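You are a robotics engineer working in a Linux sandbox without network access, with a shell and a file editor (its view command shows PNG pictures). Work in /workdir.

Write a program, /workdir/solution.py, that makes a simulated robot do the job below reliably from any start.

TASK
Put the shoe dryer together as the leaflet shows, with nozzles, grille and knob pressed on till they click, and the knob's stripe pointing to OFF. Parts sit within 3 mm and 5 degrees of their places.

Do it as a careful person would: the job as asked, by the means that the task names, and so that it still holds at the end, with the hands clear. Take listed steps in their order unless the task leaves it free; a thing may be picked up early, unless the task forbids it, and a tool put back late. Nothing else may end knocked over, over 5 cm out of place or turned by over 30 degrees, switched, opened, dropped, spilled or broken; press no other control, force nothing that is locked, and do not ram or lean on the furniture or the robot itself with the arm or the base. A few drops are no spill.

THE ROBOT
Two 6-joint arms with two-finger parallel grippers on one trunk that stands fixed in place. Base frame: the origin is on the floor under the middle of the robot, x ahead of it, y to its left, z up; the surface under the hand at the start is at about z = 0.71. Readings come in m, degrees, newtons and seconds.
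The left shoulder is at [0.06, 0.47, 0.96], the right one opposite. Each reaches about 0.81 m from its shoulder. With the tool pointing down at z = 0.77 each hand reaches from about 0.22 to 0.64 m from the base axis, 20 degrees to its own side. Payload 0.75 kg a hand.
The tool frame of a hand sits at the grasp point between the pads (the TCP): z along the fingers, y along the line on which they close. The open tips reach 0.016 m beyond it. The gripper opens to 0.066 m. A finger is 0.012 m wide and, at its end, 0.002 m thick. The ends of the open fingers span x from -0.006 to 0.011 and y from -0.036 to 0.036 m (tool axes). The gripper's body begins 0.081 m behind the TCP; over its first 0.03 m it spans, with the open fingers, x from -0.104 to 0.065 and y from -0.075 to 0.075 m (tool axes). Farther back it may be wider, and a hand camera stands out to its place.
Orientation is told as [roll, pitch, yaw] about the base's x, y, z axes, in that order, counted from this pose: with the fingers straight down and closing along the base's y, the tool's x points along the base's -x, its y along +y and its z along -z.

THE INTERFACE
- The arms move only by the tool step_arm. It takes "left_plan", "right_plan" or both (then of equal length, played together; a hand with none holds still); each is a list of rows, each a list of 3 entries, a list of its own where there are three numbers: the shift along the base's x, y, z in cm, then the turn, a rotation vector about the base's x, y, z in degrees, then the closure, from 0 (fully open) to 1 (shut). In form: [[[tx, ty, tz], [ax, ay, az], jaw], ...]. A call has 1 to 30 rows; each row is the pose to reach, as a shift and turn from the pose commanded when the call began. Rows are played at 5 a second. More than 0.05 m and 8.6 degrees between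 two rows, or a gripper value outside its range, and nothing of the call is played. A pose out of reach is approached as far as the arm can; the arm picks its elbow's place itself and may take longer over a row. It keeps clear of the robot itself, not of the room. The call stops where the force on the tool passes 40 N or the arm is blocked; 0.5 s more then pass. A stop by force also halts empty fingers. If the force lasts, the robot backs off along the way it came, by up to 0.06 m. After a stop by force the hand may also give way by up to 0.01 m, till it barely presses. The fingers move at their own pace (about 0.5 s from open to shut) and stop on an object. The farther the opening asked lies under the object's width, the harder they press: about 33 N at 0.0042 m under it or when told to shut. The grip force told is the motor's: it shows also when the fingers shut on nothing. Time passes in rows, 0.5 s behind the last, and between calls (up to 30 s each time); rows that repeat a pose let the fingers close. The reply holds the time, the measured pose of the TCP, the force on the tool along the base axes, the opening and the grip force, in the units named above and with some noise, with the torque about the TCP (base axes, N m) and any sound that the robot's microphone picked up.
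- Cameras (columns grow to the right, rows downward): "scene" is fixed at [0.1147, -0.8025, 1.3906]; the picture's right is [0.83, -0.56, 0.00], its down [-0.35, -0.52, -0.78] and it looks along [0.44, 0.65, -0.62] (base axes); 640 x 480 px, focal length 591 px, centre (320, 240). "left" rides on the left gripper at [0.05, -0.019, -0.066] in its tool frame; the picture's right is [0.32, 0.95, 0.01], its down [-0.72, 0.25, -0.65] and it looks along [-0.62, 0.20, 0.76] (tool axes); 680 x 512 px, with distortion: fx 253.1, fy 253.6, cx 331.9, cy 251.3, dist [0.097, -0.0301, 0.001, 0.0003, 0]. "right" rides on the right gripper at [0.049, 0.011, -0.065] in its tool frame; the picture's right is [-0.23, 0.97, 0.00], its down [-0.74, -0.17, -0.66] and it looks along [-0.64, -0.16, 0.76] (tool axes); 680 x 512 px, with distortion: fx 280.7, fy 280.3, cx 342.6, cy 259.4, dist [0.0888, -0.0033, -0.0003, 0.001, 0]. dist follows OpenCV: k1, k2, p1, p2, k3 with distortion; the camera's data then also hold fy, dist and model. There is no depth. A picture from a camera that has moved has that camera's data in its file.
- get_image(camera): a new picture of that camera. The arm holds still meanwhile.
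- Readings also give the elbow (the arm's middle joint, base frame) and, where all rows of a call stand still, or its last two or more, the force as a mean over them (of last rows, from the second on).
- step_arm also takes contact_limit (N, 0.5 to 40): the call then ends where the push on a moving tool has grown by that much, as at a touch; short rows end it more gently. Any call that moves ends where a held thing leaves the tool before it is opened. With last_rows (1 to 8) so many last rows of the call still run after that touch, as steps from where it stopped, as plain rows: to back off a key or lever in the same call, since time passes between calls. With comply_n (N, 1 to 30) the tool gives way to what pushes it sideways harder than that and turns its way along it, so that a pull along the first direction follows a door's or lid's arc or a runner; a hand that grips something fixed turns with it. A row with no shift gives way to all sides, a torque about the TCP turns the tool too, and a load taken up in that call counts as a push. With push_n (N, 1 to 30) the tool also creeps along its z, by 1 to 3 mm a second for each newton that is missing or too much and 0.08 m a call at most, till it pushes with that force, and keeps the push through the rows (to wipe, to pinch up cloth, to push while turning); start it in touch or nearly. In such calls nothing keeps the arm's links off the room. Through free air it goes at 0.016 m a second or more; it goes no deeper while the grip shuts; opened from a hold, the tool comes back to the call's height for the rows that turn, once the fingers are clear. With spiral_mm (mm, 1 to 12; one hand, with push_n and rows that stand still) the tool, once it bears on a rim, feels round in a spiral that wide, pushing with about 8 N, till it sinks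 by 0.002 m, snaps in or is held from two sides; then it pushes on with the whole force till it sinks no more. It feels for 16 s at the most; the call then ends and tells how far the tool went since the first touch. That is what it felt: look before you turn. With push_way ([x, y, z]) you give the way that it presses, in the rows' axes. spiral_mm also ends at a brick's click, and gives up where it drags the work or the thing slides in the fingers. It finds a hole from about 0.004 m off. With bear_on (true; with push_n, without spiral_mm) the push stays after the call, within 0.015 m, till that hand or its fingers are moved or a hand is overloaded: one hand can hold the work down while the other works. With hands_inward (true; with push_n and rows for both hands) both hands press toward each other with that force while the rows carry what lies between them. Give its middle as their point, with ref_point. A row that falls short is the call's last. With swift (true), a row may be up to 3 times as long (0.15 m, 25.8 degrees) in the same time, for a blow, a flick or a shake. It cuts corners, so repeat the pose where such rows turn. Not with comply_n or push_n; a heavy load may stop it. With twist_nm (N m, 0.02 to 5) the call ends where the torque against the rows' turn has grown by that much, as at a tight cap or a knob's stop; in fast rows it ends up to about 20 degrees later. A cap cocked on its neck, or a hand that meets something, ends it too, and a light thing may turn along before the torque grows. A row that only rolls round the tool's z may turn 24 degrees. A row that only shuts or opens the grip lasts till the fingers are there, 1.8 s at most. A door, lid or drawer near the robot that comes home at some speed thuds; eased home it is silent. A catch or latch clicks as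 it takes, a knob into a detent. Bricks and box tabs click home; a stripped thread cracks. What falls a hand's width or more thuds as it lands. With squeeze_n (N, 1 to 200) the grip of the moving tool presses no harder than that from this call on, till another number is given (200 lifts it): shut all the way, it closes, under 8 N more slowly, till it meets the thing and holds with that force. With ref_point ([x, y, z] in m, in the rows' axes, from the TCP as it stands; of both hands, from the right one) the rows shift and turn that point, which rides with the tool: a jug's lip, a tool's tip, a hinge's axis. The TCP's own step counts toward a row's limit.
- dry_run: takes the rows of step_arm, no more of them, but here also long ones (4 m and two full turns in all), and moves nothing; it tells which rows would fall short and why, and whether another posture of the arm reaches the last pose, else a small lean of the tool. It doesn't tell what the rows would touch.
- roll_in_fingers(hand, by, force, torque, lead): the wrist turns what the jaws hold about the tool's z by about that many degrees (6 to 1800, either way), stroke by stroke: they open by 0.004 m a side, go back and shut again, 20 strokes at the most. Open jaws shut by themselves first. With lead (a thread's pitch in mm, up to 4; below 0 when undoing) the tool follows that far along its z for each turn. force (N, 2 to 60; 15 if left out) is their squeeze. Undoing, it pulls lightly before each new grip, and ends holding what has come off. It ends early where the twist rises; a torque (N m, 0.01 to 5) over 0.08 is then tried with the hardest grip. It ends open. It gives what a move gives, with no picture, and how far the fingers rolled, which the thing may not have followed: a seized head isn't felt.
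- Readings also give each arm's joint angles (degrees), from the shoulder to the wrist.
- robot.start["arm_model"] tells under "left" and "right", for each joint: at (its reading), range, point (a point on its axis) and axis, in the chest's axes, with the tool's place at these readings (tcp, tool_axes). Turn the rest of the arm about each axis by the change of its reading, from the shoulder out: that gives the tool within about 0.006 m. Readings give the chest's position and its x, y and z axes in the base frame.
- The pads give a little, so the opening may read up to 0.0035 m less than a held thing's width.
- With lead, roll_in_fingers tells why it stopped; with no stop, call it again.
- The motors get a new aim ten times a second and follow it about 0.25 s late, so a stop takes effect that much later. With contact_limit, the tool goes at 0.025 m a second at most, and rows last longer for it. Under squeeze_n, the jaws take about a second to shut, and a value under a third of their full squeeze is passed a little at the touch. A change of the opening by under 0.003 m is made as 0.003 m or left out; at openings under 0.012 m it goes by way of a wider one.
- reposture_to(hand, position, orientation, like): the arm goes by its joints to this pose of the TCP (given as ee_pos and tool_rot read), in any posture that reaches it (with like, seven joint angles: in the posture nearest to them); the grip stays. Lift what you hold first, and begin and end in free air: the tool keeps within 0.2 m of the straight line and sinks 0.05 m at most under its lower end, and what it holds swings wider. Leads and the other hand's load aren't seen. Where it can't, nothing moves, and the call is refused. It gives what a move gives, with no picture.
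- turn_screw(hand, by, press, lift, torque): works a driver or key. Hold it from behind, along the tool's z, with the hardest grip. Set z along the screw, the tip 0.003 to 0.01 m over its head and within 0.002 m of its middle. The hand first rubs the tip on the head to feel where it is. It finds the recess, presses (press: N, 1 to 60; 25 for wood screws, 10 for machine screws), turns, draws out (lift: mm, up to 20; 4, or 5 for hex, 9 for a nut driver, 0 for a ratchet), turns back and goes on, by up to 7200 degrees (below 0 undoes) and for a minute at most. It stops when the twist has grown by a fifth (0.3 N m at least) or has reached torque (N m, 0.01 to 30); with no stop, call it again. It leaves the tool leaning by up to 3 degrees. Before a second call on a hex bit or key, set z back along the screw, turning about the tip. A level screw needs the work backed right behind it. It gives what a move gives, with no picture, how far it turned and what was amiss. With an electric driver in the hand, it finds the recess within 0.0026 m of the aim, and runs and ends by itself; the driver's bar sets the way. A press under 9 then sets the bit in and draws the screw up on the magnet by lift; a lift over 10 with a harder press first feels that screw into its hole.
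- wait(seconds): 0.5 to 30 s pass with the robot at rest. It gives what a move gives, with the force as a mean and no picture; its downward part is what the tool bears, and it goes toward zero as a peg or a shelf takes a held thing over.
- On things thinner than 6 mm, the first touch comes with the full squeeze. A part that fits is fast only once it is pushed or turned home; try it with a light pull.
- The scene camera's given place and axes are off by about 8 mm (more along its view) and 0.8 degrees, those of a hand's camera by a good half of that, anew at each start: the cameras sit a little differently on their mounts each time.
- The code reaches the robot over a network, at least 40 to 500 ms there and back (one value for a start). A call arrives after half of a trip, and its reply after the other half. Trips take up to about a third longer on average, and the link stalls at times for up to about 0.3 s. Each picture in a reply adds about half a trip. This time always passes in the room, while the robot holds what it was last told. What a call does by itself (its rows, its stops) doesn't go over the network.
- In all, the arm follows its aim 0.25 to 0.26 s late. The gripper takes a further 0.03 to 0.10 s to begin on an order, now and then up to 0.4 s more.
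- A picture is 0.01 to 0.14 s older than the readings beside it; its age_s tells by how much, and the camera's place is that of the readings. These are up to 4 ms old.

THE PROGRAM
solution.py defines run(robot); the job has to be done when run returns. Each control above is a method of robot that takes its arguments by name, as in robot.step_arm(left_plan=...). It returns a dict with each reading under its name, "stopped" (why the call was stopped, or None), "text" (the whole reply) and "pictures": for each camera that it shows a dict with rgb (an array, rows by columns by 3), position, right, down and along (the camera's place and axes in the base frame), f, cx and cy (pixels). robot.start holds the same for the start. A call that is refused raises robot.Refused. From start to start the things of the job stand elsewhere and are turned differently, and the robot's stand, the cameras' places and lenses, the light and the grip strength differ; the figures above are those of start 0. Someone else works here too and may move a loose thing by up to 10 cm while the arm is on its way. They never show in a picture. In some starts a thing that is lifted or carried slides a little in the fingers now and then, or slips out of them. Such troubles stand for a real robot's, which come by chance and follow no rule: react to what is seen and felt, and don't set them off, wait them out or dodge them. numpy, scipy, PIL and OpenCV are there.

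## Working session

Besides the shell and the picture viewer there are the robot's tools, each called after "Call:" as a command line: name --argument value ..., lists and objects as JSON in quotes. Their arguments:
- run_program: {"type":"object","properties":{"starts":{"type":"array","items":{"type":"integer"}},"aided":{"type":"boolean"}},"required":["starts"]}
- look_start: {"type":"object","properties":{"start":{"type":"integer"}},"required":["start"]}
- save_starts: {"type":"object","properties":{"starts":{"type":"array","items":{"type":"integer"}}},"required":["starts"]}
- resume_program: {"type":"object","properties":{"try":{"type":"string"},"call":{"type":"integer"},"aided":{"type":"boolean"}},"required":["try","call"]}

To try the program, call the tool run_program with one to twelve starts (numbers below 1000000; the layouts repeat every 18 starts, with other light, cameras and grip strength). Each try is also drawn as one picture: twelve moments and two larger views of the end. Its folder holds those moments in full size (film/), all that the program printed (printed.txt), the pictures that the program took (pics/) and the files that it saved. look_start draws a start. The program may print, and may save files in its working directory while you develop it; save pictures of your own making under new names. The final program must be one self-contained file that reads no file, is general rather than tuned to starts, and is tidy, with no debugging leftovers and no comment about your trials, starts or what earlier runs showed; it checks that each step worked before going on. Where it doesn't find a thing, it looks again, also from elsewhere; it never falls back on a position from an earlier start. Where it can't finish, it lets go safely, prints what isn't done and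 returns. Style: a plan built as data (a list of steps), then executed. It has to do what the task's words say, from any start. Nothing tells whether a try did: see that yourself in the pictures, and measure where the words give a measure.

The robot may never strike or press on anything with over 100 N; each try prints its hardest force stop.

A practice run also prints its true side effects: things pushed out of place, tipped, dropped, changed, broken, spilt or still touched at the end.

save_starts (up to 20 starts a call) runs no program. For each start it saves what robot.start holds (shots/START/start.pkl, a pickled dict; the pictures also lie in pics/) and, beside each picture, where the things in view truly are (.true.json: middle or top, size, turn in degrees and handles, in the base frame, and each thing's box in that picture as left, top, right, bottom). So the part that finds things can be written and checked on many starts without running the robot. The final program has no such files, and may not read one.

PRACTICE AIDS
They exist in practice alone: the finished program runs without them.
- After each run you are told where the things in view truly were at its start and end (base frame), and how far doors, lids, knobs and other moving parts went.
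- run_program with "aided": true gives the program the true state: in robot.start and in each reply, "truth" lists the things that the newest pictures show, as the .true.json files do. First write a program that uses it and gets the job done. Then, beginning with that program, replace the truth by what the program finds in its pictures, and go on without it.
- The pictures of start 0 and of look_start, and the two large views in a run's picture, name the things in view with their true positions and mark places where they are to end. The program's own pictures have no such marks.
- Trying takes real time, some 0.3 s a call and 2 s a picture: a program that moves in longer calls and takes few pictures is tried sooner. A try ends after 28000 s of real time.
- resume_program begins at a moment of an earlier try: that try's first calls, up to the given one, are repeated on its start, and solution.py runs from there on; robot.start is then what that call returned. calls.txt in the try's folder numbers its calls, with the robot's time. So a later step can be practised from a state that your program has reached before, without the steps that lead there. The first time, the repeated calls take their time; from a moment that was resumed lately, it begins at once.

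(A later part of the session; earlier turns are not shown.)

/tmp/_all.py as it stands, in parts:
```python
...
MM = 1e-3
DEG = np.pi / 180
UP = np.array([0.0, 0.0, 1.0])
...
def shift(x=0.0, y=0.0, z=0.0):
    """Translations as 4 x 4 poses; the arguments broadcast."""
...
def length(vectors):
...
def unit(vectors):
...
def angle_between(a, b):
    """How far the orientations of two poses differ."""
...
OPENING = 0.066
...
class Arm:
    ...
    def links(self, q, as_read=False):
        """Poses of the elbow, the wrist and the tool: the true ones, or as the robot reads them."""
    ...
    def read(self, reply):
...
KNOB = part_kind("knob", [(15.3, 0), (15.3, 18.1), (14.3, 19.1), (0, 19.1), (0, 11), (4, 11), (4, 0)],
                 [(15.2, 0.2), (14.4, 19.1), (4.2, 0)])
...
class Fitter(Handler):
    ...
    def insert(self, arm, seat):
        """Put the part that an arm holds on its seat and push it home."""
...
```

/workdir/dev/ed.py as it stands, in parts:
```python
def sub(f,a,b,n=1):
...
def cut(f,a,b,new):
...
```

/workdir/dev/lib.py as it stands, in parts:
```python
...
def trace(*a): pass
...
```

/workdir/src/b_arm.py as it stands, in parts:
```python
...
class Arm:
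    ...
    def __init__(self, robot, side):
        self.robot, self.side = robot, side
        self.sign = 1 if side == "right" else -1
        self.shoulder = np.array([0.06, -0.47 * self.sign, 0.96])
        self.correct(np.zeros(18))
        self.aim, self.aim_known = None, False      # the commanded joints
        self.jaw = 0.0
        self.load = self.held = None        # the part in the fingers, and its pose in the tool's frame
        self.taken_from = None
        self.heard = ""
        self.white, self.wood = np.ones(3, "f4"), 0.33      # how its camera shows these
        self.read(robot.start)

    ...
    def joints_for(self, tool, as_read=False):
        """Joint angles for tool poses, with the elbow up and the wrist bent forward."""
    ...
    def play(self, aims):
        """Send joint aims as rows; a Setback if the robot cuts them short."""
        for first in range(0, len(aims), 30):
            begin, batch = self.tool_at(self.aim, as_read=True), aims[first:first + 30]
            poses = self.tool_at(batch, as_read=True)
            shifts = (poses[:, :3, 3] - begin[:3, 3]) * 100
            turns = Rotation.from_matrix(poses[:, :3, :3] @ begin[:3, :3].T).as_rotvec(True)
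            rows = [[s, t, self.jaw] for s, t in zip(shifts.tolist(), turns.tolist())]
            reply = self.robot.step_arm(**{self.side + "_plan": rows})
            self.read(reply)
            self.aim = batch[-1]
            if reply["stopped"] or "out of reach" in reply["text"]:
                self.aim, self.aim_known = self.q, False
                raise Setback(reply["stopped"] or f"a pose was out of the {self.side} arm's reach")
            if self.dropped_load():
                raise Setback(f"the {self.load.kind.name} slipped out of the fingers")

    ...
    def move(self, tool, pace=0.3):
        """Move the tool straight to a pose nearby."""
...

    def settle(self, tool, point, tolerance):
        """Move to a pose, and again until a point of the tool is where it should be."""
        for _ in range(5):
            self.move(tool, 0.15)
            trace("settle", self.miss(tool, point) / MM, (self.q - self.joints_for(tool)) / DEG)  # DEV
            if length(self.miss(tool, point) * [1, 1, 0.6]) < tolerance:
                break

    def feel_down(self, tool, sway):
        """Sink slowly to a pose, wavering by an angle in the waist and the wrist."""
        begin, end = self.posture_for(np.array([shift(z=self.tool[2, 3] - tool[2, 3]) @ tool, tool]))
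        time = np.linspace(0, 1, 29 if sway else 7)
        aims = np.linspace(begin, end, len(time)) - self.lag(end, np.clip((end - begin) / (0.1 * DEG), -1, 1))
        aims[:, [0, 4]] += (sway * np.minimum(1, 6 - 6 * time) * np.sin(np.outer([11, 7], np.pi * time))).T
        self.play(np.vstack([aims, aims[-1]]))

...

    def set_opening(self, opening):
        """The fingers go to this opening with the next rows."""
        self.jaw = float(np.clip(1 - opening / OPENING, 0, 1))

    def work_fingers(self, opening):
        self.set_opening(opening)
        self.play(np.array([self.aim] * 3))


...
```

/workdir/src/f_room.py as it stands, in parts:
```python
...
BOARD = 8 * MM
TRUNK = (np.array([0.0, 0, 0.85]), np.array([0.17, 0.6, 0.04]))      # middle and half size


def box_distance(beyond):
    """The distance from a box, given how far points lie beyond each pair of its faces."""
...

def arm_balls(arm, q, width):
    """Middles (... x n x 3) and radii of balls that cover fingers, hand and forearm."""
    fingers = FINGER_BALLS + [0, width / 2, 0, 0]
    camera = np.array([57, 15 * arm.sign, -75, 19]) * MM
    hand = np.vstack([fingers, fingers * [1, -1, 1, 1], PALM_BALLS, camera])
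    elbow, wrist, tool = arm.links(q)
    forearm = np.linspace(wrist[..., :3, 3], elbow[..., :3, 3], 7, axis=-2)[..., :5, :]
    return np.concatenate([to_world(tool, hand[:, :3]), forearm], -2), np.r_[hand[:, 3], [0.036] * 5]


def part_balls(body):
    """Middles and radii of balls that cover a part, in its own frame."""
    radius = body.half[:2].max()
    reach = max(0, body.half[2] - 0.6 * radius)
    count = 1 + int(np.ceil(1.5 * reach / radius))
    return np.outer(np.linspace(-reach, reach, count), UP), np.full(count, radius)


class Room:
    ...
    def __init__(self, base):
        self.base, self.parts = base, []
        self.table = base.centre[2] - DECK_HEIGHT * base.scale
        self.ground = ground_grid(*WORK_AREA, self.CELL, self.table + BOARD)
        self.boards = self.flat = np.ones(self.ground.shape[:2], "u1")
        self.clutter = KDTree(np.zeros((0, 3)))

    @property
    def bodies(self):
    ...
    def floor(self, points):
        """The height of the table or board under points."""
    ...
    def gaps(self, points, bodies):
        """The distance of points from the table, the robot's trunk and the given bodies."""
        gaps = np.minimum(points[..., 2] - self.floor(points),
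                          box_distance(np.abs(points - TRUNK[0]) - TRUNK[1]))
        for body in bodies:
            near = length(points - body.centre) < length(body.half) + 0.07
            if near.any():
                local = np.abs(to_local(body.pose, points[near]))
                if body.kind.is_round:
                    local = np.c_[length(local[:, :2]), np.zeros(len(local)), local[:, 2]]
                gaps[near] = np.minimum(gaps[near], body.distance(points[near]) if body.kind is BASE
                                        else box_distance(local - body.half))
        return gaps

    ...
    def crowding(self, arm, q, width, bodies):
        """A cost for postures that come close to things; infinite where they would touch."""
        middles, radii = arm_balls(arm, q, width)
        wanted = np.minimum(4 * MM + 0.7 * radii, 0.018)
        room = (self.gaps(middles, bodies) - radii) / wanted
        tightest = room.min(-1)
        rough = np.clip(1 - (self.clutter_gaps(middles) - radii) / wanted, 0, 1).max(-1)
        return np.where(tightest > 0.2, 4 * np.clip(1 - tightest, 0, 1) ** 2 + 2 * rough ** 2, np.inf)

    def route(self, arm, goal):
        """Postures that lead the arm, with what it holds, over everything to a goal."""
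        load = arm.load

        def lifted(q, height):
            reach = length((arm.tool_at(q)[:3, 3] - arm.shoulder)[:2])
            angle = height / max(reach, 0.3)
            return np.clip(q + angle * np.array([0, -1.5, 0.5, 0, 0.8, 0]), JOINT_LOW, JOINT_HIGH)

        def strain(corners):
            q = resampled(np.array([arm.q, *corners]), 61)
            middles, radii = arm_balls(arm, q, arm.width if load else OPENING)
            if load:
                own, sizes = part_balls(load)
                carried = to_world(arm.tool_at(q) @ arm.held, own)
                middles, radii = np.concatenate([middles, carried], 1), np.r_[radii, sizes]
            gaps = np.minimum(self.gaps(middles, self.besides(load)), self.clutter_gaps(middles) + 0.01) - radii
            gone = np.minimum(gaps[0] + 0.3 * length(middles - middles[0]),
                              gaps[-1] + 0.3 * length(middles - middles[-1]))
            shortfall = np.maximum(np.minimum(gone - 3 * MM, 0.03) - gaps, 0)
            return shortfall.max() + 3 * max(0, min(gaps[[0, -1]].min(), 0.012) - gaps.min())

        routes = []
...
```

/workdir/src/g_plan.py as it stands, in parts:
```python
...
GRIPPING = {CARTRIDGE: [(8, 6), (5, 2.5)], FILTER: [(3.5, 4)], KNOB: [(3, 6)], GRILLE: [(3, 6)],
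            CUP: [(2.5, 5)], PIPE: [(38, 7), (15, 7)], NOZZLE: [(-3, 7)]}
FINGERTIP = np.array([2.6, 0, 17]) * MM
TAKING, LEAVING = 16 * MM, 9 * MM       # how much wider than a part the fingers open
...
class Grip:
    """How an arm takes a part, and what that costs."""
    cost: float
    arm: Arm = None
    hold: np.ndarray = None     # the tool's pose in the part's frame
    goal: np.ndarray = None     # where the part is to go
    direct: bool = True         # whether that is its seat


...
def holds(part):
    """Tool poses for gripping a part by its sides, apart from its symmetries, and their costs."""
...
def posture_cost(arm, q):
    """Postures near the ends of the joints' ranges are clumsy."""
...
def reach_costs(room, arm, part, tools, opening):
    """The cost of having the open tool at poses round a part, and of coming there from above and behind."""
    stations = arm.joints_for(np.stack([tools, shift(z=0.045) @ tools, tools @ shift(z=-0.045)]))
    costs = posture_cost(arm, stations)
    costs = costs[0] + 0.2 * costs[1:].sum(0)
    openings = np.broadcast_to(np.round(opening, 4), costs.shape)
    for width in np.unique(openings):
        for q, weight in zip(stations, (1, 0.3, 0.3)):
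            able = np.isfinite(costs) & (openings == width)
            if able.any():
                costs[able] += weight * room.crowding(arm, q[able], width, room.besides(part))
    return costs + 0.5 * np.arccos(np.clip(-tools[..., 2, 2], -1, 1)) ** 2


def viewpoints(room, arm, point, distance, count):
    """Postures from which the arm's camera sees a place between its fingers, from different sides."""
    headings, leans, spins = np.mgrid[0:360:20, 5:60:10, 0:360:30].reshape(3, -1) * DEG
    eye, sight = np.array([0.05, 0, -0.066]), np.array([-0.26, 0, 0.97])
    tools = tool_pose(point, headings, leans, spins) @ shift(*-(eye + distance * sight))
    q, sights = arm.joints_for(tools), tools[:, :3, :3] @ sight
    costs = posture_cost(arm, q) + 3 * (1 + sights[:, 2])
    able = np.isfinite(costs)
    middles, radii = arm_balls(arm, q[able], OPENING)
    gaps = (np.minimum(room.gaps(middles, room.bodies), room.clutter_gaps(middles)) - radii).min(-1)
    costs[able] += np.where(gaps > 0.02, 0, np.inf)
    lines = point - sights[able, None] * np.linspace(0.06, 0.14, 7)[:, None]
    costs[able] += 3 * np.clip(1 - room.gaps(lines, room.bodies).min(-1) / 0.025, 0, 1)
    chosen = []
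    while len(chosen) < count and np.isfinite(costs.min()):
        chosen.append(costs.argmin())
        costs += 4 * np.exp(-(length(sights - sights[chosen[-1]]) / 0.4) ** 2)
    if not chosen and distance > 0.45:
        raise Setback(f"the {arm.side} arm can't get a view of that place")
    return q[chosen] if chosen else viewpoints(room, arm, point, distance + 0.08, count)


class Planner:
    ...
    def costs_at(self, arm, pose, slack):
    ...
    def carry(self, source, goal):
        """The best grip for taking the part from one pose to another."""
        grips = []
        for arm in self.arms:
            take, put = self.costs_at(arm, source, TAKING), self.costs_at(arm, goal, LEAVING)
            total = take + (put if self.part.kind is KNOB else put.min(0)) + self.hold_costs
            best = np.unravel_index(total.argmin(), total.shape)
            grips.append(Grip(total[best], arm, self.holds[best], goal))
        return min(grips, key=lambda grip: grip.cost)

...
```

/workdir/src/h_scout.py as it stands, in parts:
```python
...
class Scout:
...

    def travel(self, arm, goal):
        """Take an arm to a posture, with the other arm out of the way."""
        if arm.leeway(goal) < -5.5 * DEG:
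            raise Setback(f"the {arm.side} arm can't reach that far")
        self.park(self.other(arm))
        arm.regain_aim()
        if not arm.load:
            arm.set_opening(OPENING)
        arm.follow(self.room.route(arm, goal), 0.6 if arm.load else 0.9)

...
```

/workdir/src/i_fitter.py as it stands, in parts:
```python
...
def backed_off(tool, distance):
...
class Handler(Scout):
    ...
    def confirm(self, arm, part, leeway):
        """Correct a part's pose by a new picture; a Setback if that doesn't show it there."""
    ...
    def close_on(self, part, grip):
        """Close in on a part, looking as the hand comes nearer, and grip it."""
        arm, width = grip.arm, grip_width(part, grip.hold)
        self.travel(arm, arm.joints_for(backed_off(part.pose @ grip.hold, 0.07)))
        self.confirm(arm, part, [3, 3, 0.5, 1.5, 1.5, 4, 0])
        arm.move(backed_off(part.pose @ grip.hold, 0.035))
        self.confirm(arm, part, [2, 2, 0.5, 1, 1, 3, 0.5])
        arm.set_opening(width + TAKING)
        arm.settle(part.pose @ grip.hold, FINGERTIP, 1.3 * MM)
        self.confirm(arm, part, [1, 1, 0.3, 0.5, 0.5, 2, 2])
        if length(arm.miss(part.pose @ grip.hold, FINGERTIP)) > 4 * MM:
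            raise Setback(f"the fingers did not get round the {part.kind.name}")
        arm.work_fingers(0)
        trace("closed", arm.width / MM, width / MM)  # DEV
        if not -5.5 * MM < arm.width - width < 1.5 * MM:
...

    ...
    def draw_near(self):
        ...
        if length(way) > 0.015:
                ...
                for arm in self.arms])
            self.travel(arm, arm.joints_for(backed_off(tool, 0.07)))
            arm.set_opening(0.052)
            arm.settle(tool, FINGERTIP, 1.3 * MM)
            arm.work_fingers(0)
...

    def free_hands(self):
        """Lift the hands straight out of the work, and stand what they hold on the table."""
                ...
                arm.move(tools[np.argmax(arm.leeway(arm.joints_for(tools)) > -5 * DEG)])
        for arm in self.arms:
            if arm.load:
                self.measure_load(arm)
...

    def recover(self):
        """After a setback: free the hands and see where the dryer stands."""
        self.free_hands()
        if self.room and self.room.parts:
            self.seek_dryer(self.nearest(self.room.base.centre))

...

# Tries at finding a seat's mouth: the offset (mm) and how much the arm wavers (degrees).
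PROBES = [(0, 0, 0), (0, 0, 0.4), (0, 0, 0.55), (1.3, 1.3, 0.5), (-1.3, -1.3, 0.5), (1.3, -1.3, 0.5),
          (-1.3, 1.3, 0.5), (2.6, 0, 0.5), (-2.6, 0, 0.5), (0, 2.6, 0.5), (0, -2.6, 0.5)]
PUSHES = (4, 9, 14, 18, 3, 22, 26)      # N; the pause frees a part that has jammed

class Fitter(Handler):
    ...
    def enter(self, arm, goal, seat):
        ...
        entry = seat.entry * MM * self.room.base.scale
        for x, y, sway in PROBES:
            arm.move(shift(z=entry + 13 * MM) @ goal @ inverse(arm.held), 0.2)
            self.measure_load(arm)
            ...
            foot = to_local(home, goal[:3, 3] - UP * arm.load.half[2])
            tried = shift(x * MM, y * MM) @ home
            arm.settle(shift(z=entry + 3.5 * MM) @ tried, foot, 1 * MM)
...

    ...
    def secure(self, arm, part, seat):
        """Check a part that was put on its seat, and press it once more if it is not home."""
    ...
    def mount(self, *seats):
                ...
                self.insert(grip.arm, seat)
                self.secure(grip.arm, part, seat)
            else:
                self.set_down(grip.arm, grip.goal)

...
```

```bash
cd /workdir && cat dev/lib.py dev/rec.py dev/t_plan.py dev/t_body.py dev/x_body.py dev/ed.py dev/par.sh dev/q.sh dev/pecks.sh; ls runs | tail -40
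```

```text
import glob,sys,pickle,time
exec(compile(''.join(open(f).read() for f in sorted(glob.glob('/workdir/src/*.py'))),'/tmp/_all.py','exec'))
open('/tmp/_all.py','w').write(''.join(open(f).read() for f in sorted(glob.glob('/workdir/src/*.py'))))
sys.path.insert(0,'/workdir/dev')
from mont import mont
np.set_printoptions(precision=2,suppress=True,linewidth=200,floatmode='fixed',sign=' ')
class FakeRobot:
    def __init__(s,start): s.start=start
import os,json
def records(run):
    out=[]
    with open(f'/workdir/runs/{run}/rec.pkl','rb') as f:
        while True:
            try: out.append(pickle.load(f))
            except Exception: break
    files=[f for f in sorted(glob.glob(f'/workdir/runs/{run}/pics/*.png'),key=lambda f:int(os.path.basename(f).split('_')[0])) if not os.path.basename(f).startswith('000')]
    k=0
    for name,kw,r in out:
        if name=='get_image' and k<len(files): r['file']=files[k];k+=1
    return out
def picture(kw,r):
    p=dict(r['pictures'][kw['camera']]);p['rgb']=np.ascontiguousarray(cv2.imread(r['file'])[...,::-1]);return p
def layout_run(n): return ('008' if n<6 else '009')+f'_start{n}'
def dataset(n):
    run=layout_run(n) if isinstance(n,int) else n
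    R=records(run);arms={h:Arm(FakeRobot(R[0][2]),h) for h in('left','right')}
    f=f'/workdir/runs/{run}/errors.npy'
    if os.path.exists(f):
        for a,e in zip(arms.values(),np.load(f)): a.correct(e)
    V=[];truth={}
    for name,kw,r in R:
        for t in r.get('truth') or []:
            if not any(k[0]==t['name'] and np.linalg.norm(np.subtract(k[1],t['centre']))<.015 for k in truth): truth[t['name'],tuple(t['centre'])]=t
        if 'time_s' in r:
            for a in arms.values(): a.read(r)
        if name=='get_image': V.append(View(arms[kw['camera']],picture(kw,r)))
    return list(arms.values()),V,list(truth.values())
def commands(R):
    """yield (index, side, arm, aims per row, reply) for step_arm calls"""
    arms={h:Arm(FakeRobot(R[0][2]),h) for h in('left','right')};cmd={}
    for i,(name,kw,r) in enumerate(R):
        if not isinstance(r,dict): continue
        if name=='reposture_to':
            T=shift(*kw['position']);T[:3,:3]=Rotation.from_euler('xyz',kw['orientation'],True).as_matrix();cmd[kw['hand']]=T@turn('y',np.pi);arms[kw['hand']].read(r)
        if name=='step_arm':
            h='left' if 'left_plan' in kw else 'right';a=arms[h];Ts=[]
            if h not in cmd: continue
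            for s,t,j in kw[h+'_plan']:
                T=cmd[h].copy();T[:3,3]+=np.array(s)/100;T[:3,:3]=Rotation.from_rotvec(t,True).as_matrix()@T[:3,:3];Ts.append(T)
            cmd[h]=T;a.before=a.q;a.read(r)
            yield i,h,a,a.joints_for(np.array(Ts),True),r
def zoom(v,P,half,n=300,pts=None,gamma=.75):
    P=np.array(P,float);z=unit(P-v.eye);x=unit(np.cross(z,[0.001,0,1]));y=np.cross(z,x)
    a,b=np.meshgrid(*[np.linspace(-half,half,n)]*2)
    im=cv2.remap(v.rgb[...,::-1].copy(),v.project(P+a[...,None]*x+b[...,None]*y).astype('f4'),None,cv2.INTER_CUBIC)
    im=(255*(im/255)**gamma).astype('u1')
    if pts is not None and len(pts):
        d=pts-v.eye;d=d/(d@z)[:,None]*length(P-v.eye)
        for u,w in zip((d@x/half+1)/2*(n-1),(d@y/half+1)/2*(n-1)):
            if abs(u)<1e4 and abs(w)<1e4: cv2.circle(im,(int(u*8),int(w*8)),6,(0,0,255),-1,cv2.LINE_AA,3)
    return im
def nearest(V,P,k,r=.02):
    P=np.array(P);o=P+np.r_[np.eye(3),-np.eye(3)]*r
    return sorted([v for v in V if v.shows(v.project(o)).all()],key=lambda v:length(v.eye-P))[:k]
def trace(*a): pass
KN={k.name:k for k in(CARTRIDGE,FILTER,KNOB,GRILLE,CUP,PIPE,NOZZLE,BASE)}
def load_room(n):
    run=layout_run(n);R=records(run);arms=[Arm(FakeRobot(R[0][2]),h) for h in('left','right')]
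    E,Bs,boards,flat,clutter,cl=pickle.load(open(f'/workdir/runs/{run}/room.pkl','rb'))
    for a,e in zip(arms,E): a.correct(e)
    Bs=[Body(KN[k],p,s) for k,p,s in Bs];room=Room(Bs[0]);room.parts=Bs[1:];room.boards,room.flat,room.clutter=boards,flat,clutter
    return arms,room
def kept(run):
    out=[]
    with open(f'/workdir/runs/{run}/keep.pkl','rb') as f:
        while True:
            try: out.append(pickle.load(f))
            except Exception: break
    return out
class Run:
    """views by call number, with the run's own calibration"""
    def __init__(s,run):
        s.R=records(run);s.K=kept(run);s.arms={h:Arm(FakeRobot(s.R[0][2]),h) for h in('left','right')}
        E,Bs=[k for k in s.K if k[1]=='room'][0][2][:2]
        for a,e in zip(s.arms.values(),E): a.correct(e)
        s.bodies=[Body(KN[k],p,sc) for k,p,sc in Bs];s.base=s.bodies[0]
        s.pics=[i for i,(n,kw,r) in enumerate(s.R) if n=='get_image']
        V=[s.view(i) for i in s.pics[:26]]
        for a in s.arms.values(): balance_colours(a,V)
    def view(s,i):
        j=i
        while not(isinstance(s.R[j][2],dict) and 'time_s' in s.R[j][2]): j-=1
        n,kw,r=s.R[i];a=s.arms[kw['camera']];a.read(s.R[j][2]);v=View(a,picture(kw,r));v.call=i;return v
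    def views(s,a,b): return [s.view(i) for i in s.pics if a<=i<=b]
def inhand(r,c):
    a=[k[2] for k in r.K if k[0]==c and k[1]=='inhand'][0];v=r.view(c);return v,Body(KN[a[0]],v.tool@a[1],a[2])

# ---- dev recorder (not part of the final program)
import pickle as _pickle, traceback as _tb, time as _time
np.set_printoptions(precision=2,suppress=True,linewidth=200,floatmode='fixed')
class _Rec:
    def __init__(s,robot):
        s._r=robot;s.start=robot.start;s.Refused=robot.Refused;s.n=0;s.pics=0;s.last=robot.start
        s._f=open('rec.pkl','wb');s._put('start',{},robot.start)
    def _put(s,name,kw,r):
        if isinstance(r,dict):
            r=dict(r);r['pictures']={c:{k:v for k,v in p.items() if k!='rgb'} for c,p in r.get('pictures',{}).items()}
        _pickle.dump((name,kw,r),s._f);s._f.flush()
    def __getattr__(s,name):
        def f(**kw):
            s.n+=1
            try: r=getattr(s._r,name)(**kw)
            except s.Refused as e: s._put(name,kw,str(e));trace('REFUSED',name,str(e));raise
            s.last=r;s._put(name,kw,r);return r
        return f
def trace(*a):
    with open('log.txt','a') as f: print(_ROBOT.n,*['%.2f'%x if isinstance(x,float) else x for x in a],file=f)
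def keep(tag,*a):
    with open('keep.pkl','ab') as f: _pickle.dump((_ROBOT.n,tag,a),f)
_run=run
def run(robot):
    global _ROBOT
    _ROBOT=_Rec(robot)
    try: _run(_ROBOT)
    except Exception: print(_tb.format_exc()[-900:])
    print('cpu %.0f s, calls %d'%(_time.process_time(),_ROBOT.n))
from lib import *
for n in map(int,sys.argv[1:]):
    arms,room=load_room(n);t0=time.time();out=[]
    for p in room.parts:
        if p.kind in(KNOB,PIPE) and p.pose[2,2]<0: p.pose=p.pose@turn('x',np.pi)
    F=Fitter.__new__(Fitter);F.arms,F.room=arms,room
    for seats in [s.seats for s in make_plan() if s.seats]:
        out.append(seats[0].kind.name[:4].upper())
        for it in range(12):
            free=[s for s in seats if not s.part]
            if not free: break
            try: p,g,seat=F.choose(free)
            except Setback as e: out.append('FAIL');break
            lean=np.arccos(-g.hold[2,2] if not p.kind.two_ended else abs(g.hold[2,2]))/DEG
            out.append('%s%s%.0f/%.1f'%(g.arm.side[0],'' if g.direct else '>',lean,g.cost))
            p.pose=g.goal
            if g.direct: seat.fill(p,room.base)
    print(n,' '.join(out),'%.0fs'%(time.time()-t0))
from lib import *
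import re,collections
D=[x for f in glob.glob('runs/015_*/dry.pkl') for x in pickle.load(open(f,'rb'))]
a=load_room(10)[0][1];a.correct(np.zeros(18))
free=[];hit=[];J=collections.defaultdict(list)
for Q,t in D:
    m=re.search(r'\(row (\d+): ([^;]*);',t)
    k=int(m[1])-1 if m else 30
    free+=list(Q[max(0,k-3):k])
    if m and 'body' in m[2]: hit.append(Q[k])
    elif m: J[m[2]].append(np.r_[Q[k-1],Q[k]]/DEG)
free,hit=np.array(free),np.array(hit)
if __name__=='__main__':
  for k,v in J.items(): print(k,len(v));print(np.array(v)[:4])
  M,rad=arm_balls(a,free,OPENING);H,_=arm_balls(a,hit,OPENING)
  def plot(i,j,sel):
    im=np.full((600,700,3),255,'u1');o=np.array([-.05,-.8,.62])
    for m in M:
        for p,r in zip(m,rad):
            if sel(p): cv2.circle(im,(int((p[i]-o[i])*700),599-int((p[j]-o[j])*700)),int(r*700),(160,220,160),-1)
    for k in np.arange(0,1,.1):
        v=round(o[i]+k+.049,1);cv2.line(im,(int((v-o[i])*700),0),(int((v-o[i])*700),599),(0,0,0));cv2.putText(im,str(v),(int((v-o[i])*700),590),0,.4,(0,0,255))
        v=round(o[j]+k+.049,1);cv2.line(im,(0,599-int((v-o[j])*700)),(699,599-int((v-o[j])*700)),(0,0,0));cv2.putText(im,str(v),(0,597-int((v-o[j])*700)),0,.4,(0,0,255))
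    return im[300:]
  cv2.imwrite('view/a.png',np.vstack([np.hstack([plot(1,0,lambda p:z<p[2]<z+.05) for z in zz]) for zz in((.72,.77),(.82,.87),(.92,.97))]))

def run(robot):
    import pickle
    F=Scout(robot);rng=np.random.default_rng(int(abs(robot.start['left_ee_pos'][0])*1e4));out=[]
    for a in F.arms: F.park(a)
    a=F.arms[1]
    while len(out)<700:
        T=tool_pose([rng.uniform(.1,.3),rng.uniform(-.66,.1),rng.uniform(.72,.95)],rng.uniform(0,6.28),rng.uniform(0,1.1),rng.uniform(0,6.28))
        q=a.joints_for(T,True)
        if a.leeway(q)<0: continue
        mid=q.copy();mid[1:3]=np.array([5,105])*DEG;mid[4]=max(q[4],.8)
        Q=np.vstack([np.linspace(a.aim,mid,11)[1:],np.linspace(mid,q,21)[1:]])
        P=a.tool_at(Q,True);b=a.tool_at(a.aim,True)
        rows=[[((p[:3,3]-b[:3,3])*100).tolist(),Rotation.from_matrix(p[:3,:3]@b[:3,:3].T).as_rotvec(True).tolist(),0.] for p in P]
        try: t=robot.dry_run(right_plan=rows)['text']
        except robot.Refused as e: t='REF '+str(e)
        out.append((Q,t))
    pickle.dump(out,open('dry.pkl','wb'))
def sub(f,a,b,n=1):
    f='/workdir/src/'+f;s=open(f).read();assert s.count(a)>=1,(f,a);open(f,'w').write(s.replace(a,b) if n==0 else s.replace(a,b,n))
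def cut(f,a,b,new):
    f='/workdir/src/'+f;s=open(f).read();i=s.index(a);j=s.index(b,i) if b else len(s);open(f,'w').write(s[:i]+new+s[j:])
#!/bin/bash
# run a per-layout dev script on all 18 layouts, two at a time
export OMP_NUM_THREADS=1 OPENBLAS_NUM_THREADS=1; cd /workdir
python $1 0 1 2 3 4 5 6 7 8 > /tmp/a.txt 2>&1 & python $1 9 10 11 12 13 14 15 16 17 > /tmp/b.txt 2>&1; wait; cat /tmp/a.txt /tmp/b.txt
#!/bin/bash
# run python from stdin with the dev lib
cd /workdir; (echo "from lib import *"; cat) > dev/_q$$.py; python dev/_q$$.py "$@"; rm dev/_q$$.py
for d in "$@"; do echo -n "${d#*start}: "; awk '/====/{if(n)printf "%s%d ",substr(k,1,1),n;k=$3;n=0} / dip /{n++} END{printf "%s%d",substr(k,1,1),n}' $d/log.txt | sed 's/[a-z]1 /. /g;s/[a-z]1$/./' | cut -c1-90; echo; done
009_start7
009_start8
009_start9
010_start1
010_start17
010_start9
011_start18
011_start20
011_start21
011_start22
011_start24
011_start28
012_start19
012_start21
012_start23
012_start24
012_start25
012_start26
012_start27
012_start29
012_start30
012_start31
012_start33
012_start34
013_start23
014_start101
014_start102
014_start103
014_start22
014_start25
014_start30
014_start36
014_start38
014_start40
014_start46
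014_start50
014_start53
015_start10
015_start11
inhand.pkl
```

```bash
cd /workdir && cp -r src dev/src_run014 && python - <<'E'
import sys; sys.path.insert(0,'dev')
from ed import *
sub('f_room.py','''TRUNK = (np.array([0.0, 0, 0.85]), np.array([0.17, 0.6, 0.04]))      # middle and half size
''','''# The left half of the robot's trunk, as boxes: middle and half size.
TRUNK = np.array([[[0, 0, 0.4], [0.178, 0.6, 0.435]], [[0, 0.47, 0.4], [0.153, 0.075, 0.53]]])
''')
sub('f_room.py','''def arm_balls(arm, q, width):''','''def arm_balls(arm, q, width, as_read=False):''')
sub('f_room.py','''    elbow, wrist, tool = arm.links(q)
''','''    elbow, wrist, tool = arm.links(q, as_read)
''')
sub('f_room.py','''def part_balls(body):''','''def trunk_gap(arm, q, width):
    """How far postures keep from the trunk, as the robot itself reckons it."""
    middles, radii = arm_balls(arm, q, width, as_read=True)
    gaps = [box_distance(np.abs(np.abs(middles) - middle) - half) for middle, half in TRUNK]
    return (np.min(gaps, 0) - radii).min(-1)


def part_balls(body):''')
sub('f_room.py','''        """The distance of points from the table, the robot's trunk and the given bodies."""
        gaps = np.minimum(points[..., 2] - self.floor(points),
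                          box_distance(np.abs(points - TRUNK[0]) - TRUNK[1]))
''','''        """The distance of points from the table and the given bodies."""
        gaps = points[..., 2] - self.floor(points)
''')
E
cat > /tmp/t.py <<'E'
exec(open('dev/t_body.py').read().split("if __name__")[0])
g=trunk_gap(a,free,OPENING);h=trunk_gap(a,hit,OPENING)
print(len(g),len(h));print('hit gaps top',np.sort(h)[::-1][:25]/MM);print('free pct',np.percentile(g,[0,1,5,10,25,50])/MM)
E
dev/q.sh < /tmp/t.py; grep -n -v -E "rated|settle|push" runs/014_start46/log.txt | grep -n -E "found|====|SETBACK" | head -60
```

```text
4200 454
hit gaps top [ 11.73  10.63  10.35   9.46   7.17   6.67   6.56   6.48   6.38   5.64   5.59   5.43   5.18   3.70   3.09   2.84   2.37   2.27   2.13   1.96   1.93   1.92   1.62   1.39   1.13]
free pct [-25.35  -7.10   1.24   5.30  15.12  38.04]
2:6:73 found pipe [ 53.72 -42.61  77.15] 0 0.74
3:7:73 found pipe [ 56.53 -32.18  77.17] 0 0.72
4:8:73 found pipe [52.60 19.69 77.13] 0 0.72
5:9:73 found pipe [53.18 12.59 77.13] 0 0.67
6:14:73 found nozzle [ 23.54 -43.71  72.15] 91 0.83
7:15:73 found nozzle [42.79 32.01 72.21] 90 0.81
8:16:73 found nozzle [ 23.23 -26.49  72.16] 90 0.77
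9:17:73 found nozzle [57.35  9.48 73.14] 90 0.68
10:19:73 found filter [48.55 24.82 72.14] 1 0.74
11:21:73 found cartridge [ 39.68 -26.65  73.15] 1 0.70
12:23:73 found grille [30.90 11.79 72.32] 0 0.82
13:28:73 found drip cup [ 45.29 -44.94  72.09] 1 0.82
14:29:73 found drip cup [45.20 11.12 72.09] 1 0.78
15:30:73 found drip cup [35.39 26.50 72.05] 0 0.76
16:31:73 found drip cup [ 37.82 -38.12  72.08] 1 0.71
17:33:73 found knob [ 22.95 -37.04  71.29] 1 0.69
18:34:73 ==== cartridge right lean 5.00 cost 0.08 seat
30:56:107 ==== filter left lean 15.00 cost 1.77 seat
44:75:136 ==== knob right lean 24.00 cost 0.28 seat
58:100:175 ==== grille left lean 18.00 cost 0.24 seat
70:118:205 ==== drip cup left lean 0.00 cost 2.03 relay
78:132:228 ==== drip cup left lean 30.00 cost 0.53 seat
90:149:258 ==== drip cup right lean 0.00 cost 0.02 seat
102:169:292 ==== drip cup right lean 6.00 cost 0.02 seat
114:186:321 ==== drip cup right lean 6.00 cost 0.02 seat
126:206:353 ==== pipe left lean 42.00 cost 1.03 seat
138:225:385 ==== pipe left lean 30.00 cost 0.45 seat
150:242:417 ==== pipe right lean 0.00 cost 0.00 seat
162:261:449 ==== pipe right lean 0.00 cost 0.00 seat
174:278:478 ==== nozzle left lean 96.00 cost 4.21 seat
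187:302:515 ==== nozzle left lean 84.00 cost 3.88 seat
199:328:555 ==== nozzle right lean 66.00 cost 2.44 seat
203:332:565 SETBACK a pose was out of the right arm's reach
205:334:578 ==== nozzle right lean 66.00 cost 2.41 seat
209:338:587 SETBACK a pose was out of the right arm's reach
211:340:599 ==== nozzle right lean 66.00 cost 2.42 seat
215:344:608 SETBACK a pose was out of the right arm's reach
217:346:620 ==== nozzle right lean 66.00 cost 2.35 seat
221:350:629 SETBACK a pose was out of the right arm's reach
223:352:641 ==== nozzle right lean 66.00 cost 2.43 seat
227:356:650 SETBACK a pose was out of the right arm's reach
229:358:663 ==== nozzle right lean 66.00 cost 2.37 seat
233:362:672 SETBACK a pose was out of the right arm's reach
235:364:684 ==== nozzle right lean 66.00 cost 2.36 seat
239:368:693 SETBACK a pose was out of the right arm's reach
241:370:705 ==== nozzle right lean 66.00 cost 2.40 seat
245:374:714 SETBACK a pose was out of the right arm's reach
247:376:726 ==== nozzle right lean 66.00 cost 2.41 seat
251:380:735 SETBACK a pose was out of the right arm's reach
253:382:748 ==== nozzle right lean 66.00 cost 2.41 seat
257:386:757 SETBACK a pose was out of the right arm's reach
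259:388:769 ==== nozzle right lean 66.00 cost 2.37 seat
263:392:778 SETBACK a pose was out of the right arm's reach
265:394:790 ==== nozzle right lean 66.00 cost 2.44 seat
269:398:799 SETBACK a pose was out of the right arm's reach
271:400:811 ==== nozzle right lean 66.00 cost 2.46 seat
275:404:820 SETBACK a pose was out of the right arm's reach
277:406:832 ==== nozzle right lean 66.00 cost 2.46 seat
281:410:841 SETBACK a pose was out of the right arm's reach
283:412:854 ==== nozzle right lean 66.00 cost 2.46 seat
```

```bash
cd /workdir && grep -v rated runs/014_start40/log.txt | awk '/==== nozzle/{p=1} p' | head -90
```

```text
511 ==== nozzle left lean 96.00 cost 5.70 relay
516 examined [ 0.28 -0.21 -0.61] 0.41 89.53 0.67 152
518 seen [-0.14 -0.02 -0.19] 0.12 0.59 103
520 seen [ 0.06 -0.07 -0.02] 0.27 0.61 122
521 settle [ 6.59  0.47 14.43] [-0.15 -1.48 -0.27 -0.28  0.41  0.63]
522 settle [ 7.58  0.23 14.34] [-0.16 -1.46 -0.23 -0.11  0.07  0.42]
523 settle [ 7.80  0.26 14.43] [-0.14 -1.48 -0.24 -0.22  0.01  0.32]
524 settle [ 7.71  0.12 14.43] [-0.17 -1.52 -0.13 -0.01 -0.11 -0.10]
525 settle [ 7.60 -0.08 14.53] [-0.16 -1.52 -0.14  0.03 -0.06 -0.30]
526 seen [0.08 0.15 0.01] 0.36 0.54 142
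526 SETBACK the fingers did not get round the nozzle
527 SETBACK a pose was out of the left arm's reach
540 dryer 0.10 0.67 2329
540 ==== nozzle left lean 96.00 cost 5.70 relay
545 examined [-0.11 -0.09  0.49] 0.44 89.62 0.64 151
547 seen [-0.09  0.02 -0.23] 0.08 0.59 103
549 seen [ 0.04 -0.21 -0.11] 0.25 0.62 123
550 settle [ 6.22 -0.01 14.17] [-0.10 -1.54 -0.08 -0.19  0.18  0.43]
551 settle [ 7.51 -0.45 14.27] [-0.09 -1.50 -0.13 -0.06 -0.12  0.38]
552 settle [ 7.08 -1.64 14.27] [ 0.02 -1.48 -0.17  0.01 -0.03 -0.05]
553 settle [ 8.59 -1.23 14.17] [-0.01 -1.44 -0.20 -0.07 -0.39 -0.29]
554 settle [ 8.34 -1.89 14.28] [-0.01 -1.39 -0.32  0.14 -0.18 -0.10]
555 seen [0.21 0.31 0.02] 0.42 0.56 142
555 SETBACK the fingers did not get round the nozzle
556 SETBACK a pose was out of the left arm's reach
569 dryer 0.16 0.65 2333
569 ==== nozzle left lean 96.00 cost 5.70 relay
574 examined [-0.26 -0.03  0.48] 0.62 89.60 0.68 152
576 seen [ 0.36 -0.01 -0.21] 0.15 0.57 103
578 seen [-0.45 -0.12 -0.12] 0.08 0.61 124
579 settle [ 7.17 -0.11 13.21] [-0.16 -1.32 -0.27  0.04  0.07  0.18]
580 settle [ 6.90 -2.84 12.91] [ 0.10 -1.31 -0.17  0.23 -0.22 -0.04]
581 settle [ 6.16 -3.73 12.61] [ 0.20 -1.28 -0.17  0.28 -0.11 -0.26]
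582 settle [ 6.06 -4.17 12.41] [ 0.22 -1.27 -0.12  0.39 -0.20 -0.14]
583 settle [ 5.41 -4.46 12.11] [ 0.26 -1.24 -0.15  0.36 -0.04  0.06]
584 seen [0.16 0.19 0.01] 0.33 0.57 135
584 SETBACK the fingers did not get round the nozzle
596 dryer 0.05 0.65 2334
596 ==== nozzle left lean 96.00 cost 5.70 relay
601 examined [-0.13 -2.30 -0.17] 0.46 89.57 0.67 152
603 seen [-0.23  0.47 -0.23] 0.21 0.63 103
605 seen [ 0.30 -0.41  0.02] 0.15 0.60 122
606 settle [ 1.27 -0.24  5.17] [ 0.04 -0.65  0.13 -0.17  0.11  0.40]
607 settle [ 2.46 -0.58  4.67] [ 0.02 -0.55  0.09 -0.00 -0.24  0.19]
608 settle [ 1.79 -1.11  2.68] [ 0.01 -0.28  0.01  0.30 -0.22 -0.64]
609 settle [ 0.69 -0.90  1.78] [ 0.01 -0.16 -0.05  0.25  0.07 -0.25]
610 settle [ 0.61 -0.77  1.68] [ 0.04 -0.18 -0.01  0.08  0.01  0.00]
611 seen [0.12 0.15 0.02] 0.26 0.55 155
612 closed 36.00 37.53
614 inhand [ 0.39  0.00 11.53] 0.50 0.54 0.54 [-0.15  0.34 -0.01] 0.44 36.00 
616 inhand [ 0.56  0.33 11.46] 0.50 0.51 0.42 [-0.19  0.10 -0.24] 0.17 36.00 
618 push 3 [ 0.66 -0.80 -0.40] [-1.9, 3.1, 3.1] 
619 push 0 [ 0.44 -0.26 -0.41] [3.3, -5.1, -0.2] 
621 ==== nozzle left lean 60.00 cost 2.01 seat
625 examined [-0.52 -0.24  0.08] 0.87 89.23 0.74 126
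627 seen [-0.17 -0.22 -0.22] 0.53 0.65 93
629 seen [ 0.36  0.26 -0.12] 0.46 0.58 117
630 settle [ 1.40 -0.48  0.70] [-0.32 -0.18 -0.14  0.09 -0.25 -0.47]
631 settle [ 1.28 -1.22  0.53] [-0.05 -0.04 -0.12 -0.37 -0.01  0.54]
632 settle [ 0.31 -0.30  0.22] [ 0.03 -0.01 -0.16  0.55  0.06 -0.32]
633 seen [-0.59 -0.05 -0.05] 0.25 0.34 122
634 closed 35.80 37.53
636 inhand [6.63 0.00 8.14] 0.42 0.42 0.25 [0.19 0.04 0.35] 0.15 35.80 
639 dryer 0.19 0.70 317
641 inhand [6.29 0.04 7.94] 0.42 0.43 0.43 [-0.10  0.02  0.04] 0.19 35.80 
642 settle [0.32 0.13 0.18] [ 0.01  0.16 -0.47  0.64  0.40 -0.57]
643 dip 0 [-0.47 -0.02 -2.56]
644 push 2 [-0.14 -0.16  9.00] [2.7, -3.3, 6.5] 
645 push 4 [-0.31  0.26  7.07] [-1.8, 3.0, 7.2] 
646 push 9 [-0.22  0.04  5.75] [-3.8, 5.5, 13.4] 
647 push 14 [ 0.17 -0.25  5.02] [1.6, -1.7, 17.0] 
648 push 18 [-0.70  0.21  1.98] [3.6, -3.9, 20.3] 
649 push 3 [-0.38 -0.31  0.58] [-1.3, 1.5, 5.4] snap
650 push 0 [-0.36 -0.30  0.64] [1.7, -2.4, -0.4] snap
656 dryer 0.09 0.72 974
656 RESULT nozzle [0.13 0.41 0.08] 0.62 0.62 [0.11 0.26 0.28]
656 ==== nozzle right lean 72.00 cost 1.84 seat
662 examined [3.03 1.97 0.15] 1.58 88.90 0.58 142
662 replanned right 1.87 True
664 seen [-0.33 -0.05 -0.19] 0.78 0.57 94
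666 seen [ 0.03  0.18 -0.14] 0.48 0.52 130
667 settle [2.97 0.32 0.14] [ 0.10  0.25 -0.59 -0.19 -0.14  0.03]
668 settle [-0.45  0.79  1.09] [ 0.11 -0.19  0.14 -0.08  0.05  0.08]
669 seen [ 0.32 -0.05  0.03] 0.29 0.47 159
670 closed 36.40 37.53
672 inhand [-1.65  0.00 10.20] 0.37 0.38 0.38 [ 0.16 -0.34  0.31] 0.56 36.40 
674 dryer 1.67 0.67 50
676 inhand [-1.94 -0.05  9.81] 0.41 0.42 0.42 [-0.15 -0.01  0.06] 0.56 36.40 
677 settle [-0.58 -0.60 -2.96] [ 0.02  0.26 -0.18  0.51  0.11 -0.33]
678 settle [-0.56  0.05 -0.33] [ 0.02 -0.12  0.11  0.26 -0.13 -0.05]
```

```bash
cd /workdir && python - <<'E'
import sys; sys.path.insert(0,'dev')
from ed import *
# --- room
sub('f_room.py','''        self.clutter = KDTree(np.zeros((0, 3)))
''','''        self.clutter = KDTree(np.zeros((0, 3)))
        self.snags = []         # tool poses at which the present job has gone wrong
''')
sub('f_room.py','''        tightest = room.min(-1)
''','''        tightest = np.minimum(room.min(-1), trunk_gap(arm, q, width) / 0.017)
''')
sub('f_room.py','''    def route(self, arm, goal):''','''    def wariness(self, tools):
        """A cost for tool poses that are like those at which something went wrong."""
        return sum(2 * np.exp(-(angle_between(tools, snag) / (15 * DEG)) ** 2)
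                   * (length((tools - snag)[..., :3, 3]) < 0.08) for snag in self.snags)

    def route(self, arm, goal):''')
sub('f_room.py','''        load = arm.load

''','''        load, width = arm.load, arm.width if arm.load else arm.opening

''')
sub('f_room.py','''arm_balls(arm, q, arm.width if load else OPENING)''','''arm_balls(arm, q, width)''')
sub('f_room.py','''            return shortfall.max() + 3 * max(0, min(gaps[[0, -1]].min(), 0.012) - gaps.min())
''','''            return shortfall.max() + 3 * sum(max(0, min(each[[0, -1]].min(), 0.012) - each.min())
                                             for each in (gaps, trunk_gap(arm, q, width)))
''')
# --- arm
sub('b_arm.py','''        self.jaw = 0.0
''','''        self.opening = OPENING      # the fingers go to it with the next rows
''')
sub('b_arm.py','''            rows = [[s, t, self.jaw] for''','''            rows = [[s, t, closure] for''')
sub('b_arm.py','''        for first in range(0, len(aims), 30):
''','''        closure = float(np.clip(1 - self.opening / OPENING, 0, 1))
        for first in range(0, len(aims), 30):
''')
cut('b_arm.py','    def set_opening','    def work_fingers','')
sub('b_arm.py','''        self.set_opening(opening)
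''','''        self.opening = opening
''')
cut('b_arm.py','    def settle','    def feel_down','''    def settle(self, tool, point, tolerance):
        """Move to a pose, and again until a point of the tool is there or is held up; gives its miss."""
        for repeats in range(5):
            self.move(tool, 0.15)
            trace("settle", self.miss(tool, point) / MM, (self.q - self.joints_for(tool)) / DEG)  # DEV
            miss = length(self.miss(tool, point) * [1, 1, 0.6])
            if miss < tolerance or (repeats and miss > 6 * MM):
                break
        return miss

''')
# --- scout
sub('h_scout.py','def travel(self, arm, goal):','def travel(self, arm, goal, opening=OPENING):')
sub('h_scout.py','''            arm.set_opening(OPENING)
''','''            arm.opening = min(opening, OPENING)
''')
# --- plan
sub('g_plan.py','NOZZLE: [(-3, 7)]}','NOZZLE: [(-3, 7), (-3, 3.5)]}')
sub('g_plan.py','''    direct: bool = True ''','''    slack: float = TAKING       # how much wider than the part the fingers open
    direct: bool = True ''')
sub('g_plan.py','''whether that is its seat''','''whether the goal is its seat''')
sub('g_plan.py','''    return costs + 0.5 * np.arccos(np.clip(-tools[..., 2, 2], -1, 1)) ** 2
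''','''    return costs + 0.5 * np.arccos(np.clip(-tools[..., 2, 2], -1, 1)) ** 2 + room.wariness(tools)
''')
sub('g_plan.py','''    costs = posture_cost(arm, q) + 3 * (1 + sights[:, 2])
''','''    costs = posture_cost(arm, q) + 3 * (1 + sights[:, 2]) + room.wariness(tools)
''')
sub('g_plan.py','''np.where(gaps > 0.02, 0, np.inf)''','''np.where(np.minimum(gaps, trunk_gap(arm, q[able], OPENING)) > 0.02, 0, np.inf)''')
cut('g_plan.py','''        for arm in self.arms:
            take, put''','''        return min(grips''','''        for arm, (slack, risk) in itertools.product(self.arms, ((TAKING, 0), (LEAVING, 1))):
            take, put = self.costs_at(arm, source, slack), self.costs_at(arm, goal, LEAVING)
            total = take + (put if self.part.kind is KNOB else put.min(0)) + self.hold_costs
            best = np.unravel_index(total.argmin(), total.shape)
            grips.append(Grip(total[best] + risk, arm, self.holds[best], goal, slack))
''')
# --- fitter
cut('i_fitter.py','''        self.travel(arm, arm.joints_for(backed_off(part.pose @ grip.hold, 0.07)))''','''        self.confirm(arm, part, [1, 1, 0.3''','''        self.travel(arm, arm.joints_for(backed_off(part.pose @ grip.hold, 0.07)), width + grip.slack)
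        self.confirm(arm, part, [3, 3, 0.5, 1.5, 1.5, 4, 0])
        arm.move(backed_off(part.pose @ grip.hold, 0.035))
        self.confirm(arm, part, [2, 2, 0.5, 1, 1, 3, 0.5])
        for slack in (grip.slack, 4 * MM, -1.5 * MM):       # draws a finger off a neighbour that it lands on
            arm.opening = width + slack
            if arm.settle(part.pose @ grip.hold, FINGERTIP, 1.3 * MM) < 3 * MM:
                break
''')
sub('i_fitter.py','''            self.travel(arm, arm.joints_for(backed_off(tool, 0.07)))
            arm.set_opening(0.052)
''','''            self.travel(arm, arm.joints_for(backed_off(tool, 0.07)), 0.052)
''')
sub('i_fitter.py','''        """After a setback: free the hands and see where the dryer stands."""
        self.free_hands()
        if self.room and self.room.parts:
''','''        """After a setback: note where it came, free the hands and see where the dryer stands."""
        if self.room and self.room.parts:
            self.room.snags += [arm.tool for arm in self.arms]
            self.free_hands()
''')
cut('i_fitter.py','''# Tries at finding a seat's mouth''','PUSHES =','''# Tries at finding a seat's mouth: the offset outward from the shoulder and sideways (mm), and how much the
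# arm wavers (degrees).  An arm that is held up creeps outward, so most of them begin farther in.
PROBES = [(0, 0, 0), (0, 0, 0.4), (-2, 0, 0.5), (-1, 1.5, 0.5), (-1, -1.5, 0.5), (-3.5, 0, 0.5), (1.5, 0, 0.5),
          (-2.5, 2.5, 0.5), (-2.5, -2.5, 0.5), (0.5, 2.8, 0.5), (0.5, -2.8, 0.5)]
''')
sub('i_fitter.py','''        for x, y, sway in PROBES:
''','''        outward = unit((goal[:3, 3] - arm.shoulder) * [1, 1, 0]) * MM
        for out, aside, sway in PROBES:
''')
sub('i_fitter.py','''shift(x * MM, y * MM) @ home''','''shift(*out * outward + aside * np.cross(UP, outward)) @ home''')
sub('i_fitter.py','''                self.secure(grip.arm, part, seat)
''','''                self.secure(grip.arm, part, seat)
                self.room.snags.clear()
''')
E
grep -n "set_opening\|\.jaw" src/*.py; bash dev/build.sh; time bash dev/par.sh dev/t_plan.py
```

```text
2017 solution.py
0 CART r5/0.2 FILT l25/2.4 KNOB r0/0.0 GRIL l30/0.5 DRIP l36/3.5 l>12/2.6 r12/0.5 r24/0.3 r0/0.2 PIPE l>18/2.5 l42/0.9 r24/0.3 r18/0.1 r6/0.0 NOZZ l60/2.1 r90/2.0 r66/1.5 l42/1.1 43s
1 CART r15/0.3 FILT l0/0.8 KNOB r0/0.0 GRIL l0/0.0 DRIP r6/0.9 l18/0.5 r24/0.5 l12/0.1 PIPE r24/0.3 l24/0.3 r18/0.1 l12/0.1 NOZZ r48/1.6 r66/1.6 l>0/2.2 l42/0.8 r18/0.2 47s
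2 CART r20/0.2 FILT l25/2.1 KNOB r6/0.0 GRIL l24/0.4 DRIP l>6/3.1 l36/1.4 r30/1.1 r12/0.6 r18/0.5 PIPE l48/1.6 l36/0.7 r24/0.3 r18/0.1 NOZZ l54/1.7 r48/1.2 r60/1.5 l36/0.8 46s
3 CART r70/6.2 FILT l5/1.1 KNOB r0/0.0 GRIL l6/0.1 DRIP l30/1.0 l18/0.4 r18/0.3 r6/0.2 PIPE l30/0.6 l24/0.3 r18/0.2 r12/0.1 NOZZ l78/2.3 r60/1.3 r54/1.4 l24/0.4 72s
4 CART r15/0.3 FILT l35/3.0 KNOB r24/0.6 GRIL l36/0.9 DRIP l48/3.6 r36/3.0 l>18/2.4 r24/0.7 r18/0.2 PIPE l>24/2.6 l42/1.2 r36/0.7 r30/0.4 r18/0.3 NOZZ l>102/5.9 l60/2.3 r72/1.7 r54/1.3 r24/0.4 73s
5 CART r5/0.2 FILT l20/1.8 KNOB r6/0.2 GRIL l18/0.2 DRIP l>0/2.5 l30/1.2 r12/0.5 r24/0.3 r12/0.3 PIPE l42/1.2 l36/0.6 r18/0.2 r6/0.0 NOZZ r42/1.8 l48/1.3 l36/0.7 r12/0.2 48s
6 CART r>70/3.9 r50/1.2 FILT l>10/2.9 r0/0.7 KNOB r6/0.2 GRIL r24/0.3 DRIP l>18/2.5 l>36/5.5 r6/0.2 r12/0.1 r6/0.1 r0/0.0 PIPE r42/1.8 l48/1.7 r0/0.0 r0/0.0 NOZZ r66/2.1 r84/1.9 l54/1.7 r24/1.0 60s
7 CART r0/0.1 FILT l10/1.4 KNOB r6/0.2 GRIL l12/0.1 DRIP l36/2.4 l24/1.0 r12/0.4 r6/0.3 PIPE l36/0.7 l24/0.3 r18/0.1 r6/0.0 NOZZ r90/2.0 r42/1.3 l48/1.2 l24/0.5 63s
8 CART r15/0.3 FILT l30/2.8 KNOB r6/0.1 GRIL l30/0.8 DRIP l42/3.9 l>12/3.7 r30/1.5 r24/0.5 r12/0.6 PIPE l>12/2.3 l42/1.2 r36/0.6 r24/0.3 r18/0.2 NOZZ l>12/2.3 l48/1.3 r48/1.1 r54/1.2 r18/0.2 48s
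9 CART r40/1.0 FILT l0/0.9 KNOB r18/0.3 GRIL l6/0.0 DRIP r36/1.7 r24/0.7 l12/0.6 l0/0.1 PIPE r36/0.7 r30/0.4 l12/0.1 l6/0.0 NOZZ l66/1.7 r54/1.3 r30/0.6 l6/0.1 56s
10 CART r5/0.1 FILT l15/1.7 KNOB r30/0.7 GRIL l18/0.2 DRIP l>0/2.0 l30/0.6 r0/0.0 r6/0.0 r6/0.0 PIPE l42/1.0 l30/0.5 r0/0.0 r0/0.0 NOZZ l90/3.2 l78/3.3 r84/2.9 r66/1.8 73s
11 CART r5/0.5 FILT l25/2.4 KNOB r12/0.1 GRIL r12/0.1 DRIP l>6/2.1 l36/1.6 r12/0.1 r6/0.1 r0/0.0 PIPE r42/1.0 l36/0.9 r0/0.0 r0/0.0 NOZZ r48/1.1 r48/1.1 l48/1.0 r18/0.3 54s
12 CART r30/0.6 FILT l10/1.2 KNOB r12/0.3 GRIL l6/0.0 DRIP r36/2.1 r24/0.9 l12/0.4 l0/0.1 PIPE r36/0.7 r24/0.3 l18/0.2 l6/0.0 NOZZ r78/1.6 r60/1.4 l60/1.4 l6/0.1 56s
13 CART r5/0.5 FILT l10/1.4 KNOB r6/0.1 GRIL l12/0.2 DRIP l36/1.3 l18/0.5 r18/0.3 r6/0.2 PIPE l36/0.7 l24/0.3 r18/0.2 r12/0.1 NOZZ l78/2.1 r54/1.4 r60/1.5 l24/0.4 70s
14 CART r10/0.8 FILT l5/1.0 KNOB r12/0.3 GRIL l6/0.1 DRIP l30/0.8 r18/0.6 l18/0.2 r12/0.1 PIPE l30/0.5 r24/0.3 l18/0.2 r12/0.1 NOZZ r90/2.1 l54/1.2 r60/1.4 l24/0.4 49s
15 CART r0/0.1 FILT l40/3.3 KNOB r12/0.2 GRIL r30/0.6 DRIP l>24/2.7 r30/2.5 l>0/2.0 r24/0.3 r24/0.3 r6/0.0 PIPE l>12/2.2 l54/2.2 r24/0.4 r18/0.2 r12/0.1 NOZZ l84/2.2 r36/1.6 r54/1.2 r66/1.5 68s
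16 CART r5/0.1 FILT l>20/3.0 r0/0.7 KNOB r6/0.1 GRIL r12/0.1 DRIP l>24/3.1 l48/3.9 r6/0.1 r12/0.1 r6/0.0 PIPE l>30/2.4 l48/1.7 r18/0.1 r6/0.1 r6/0.0 NOZZ r84/1.9 r72/1.7 l66/1.6 r24/0.8 51s
17 CART r10/0.2 FILT l0/0.8 KNOB r0/0.1 GRIL l0/0.0 DRIP l24/0.7 l12/0.4 r18/0.3 r12/0.2 PIPE l24/0.4 r24/0.3 l12/0.1 r12/0.1 NOZZ l90/2.1 r78/1.6 r48/1.0 l30/0.7 61s
real	9m0.467s
user	16m47.879s
sys	0m18.892s
```

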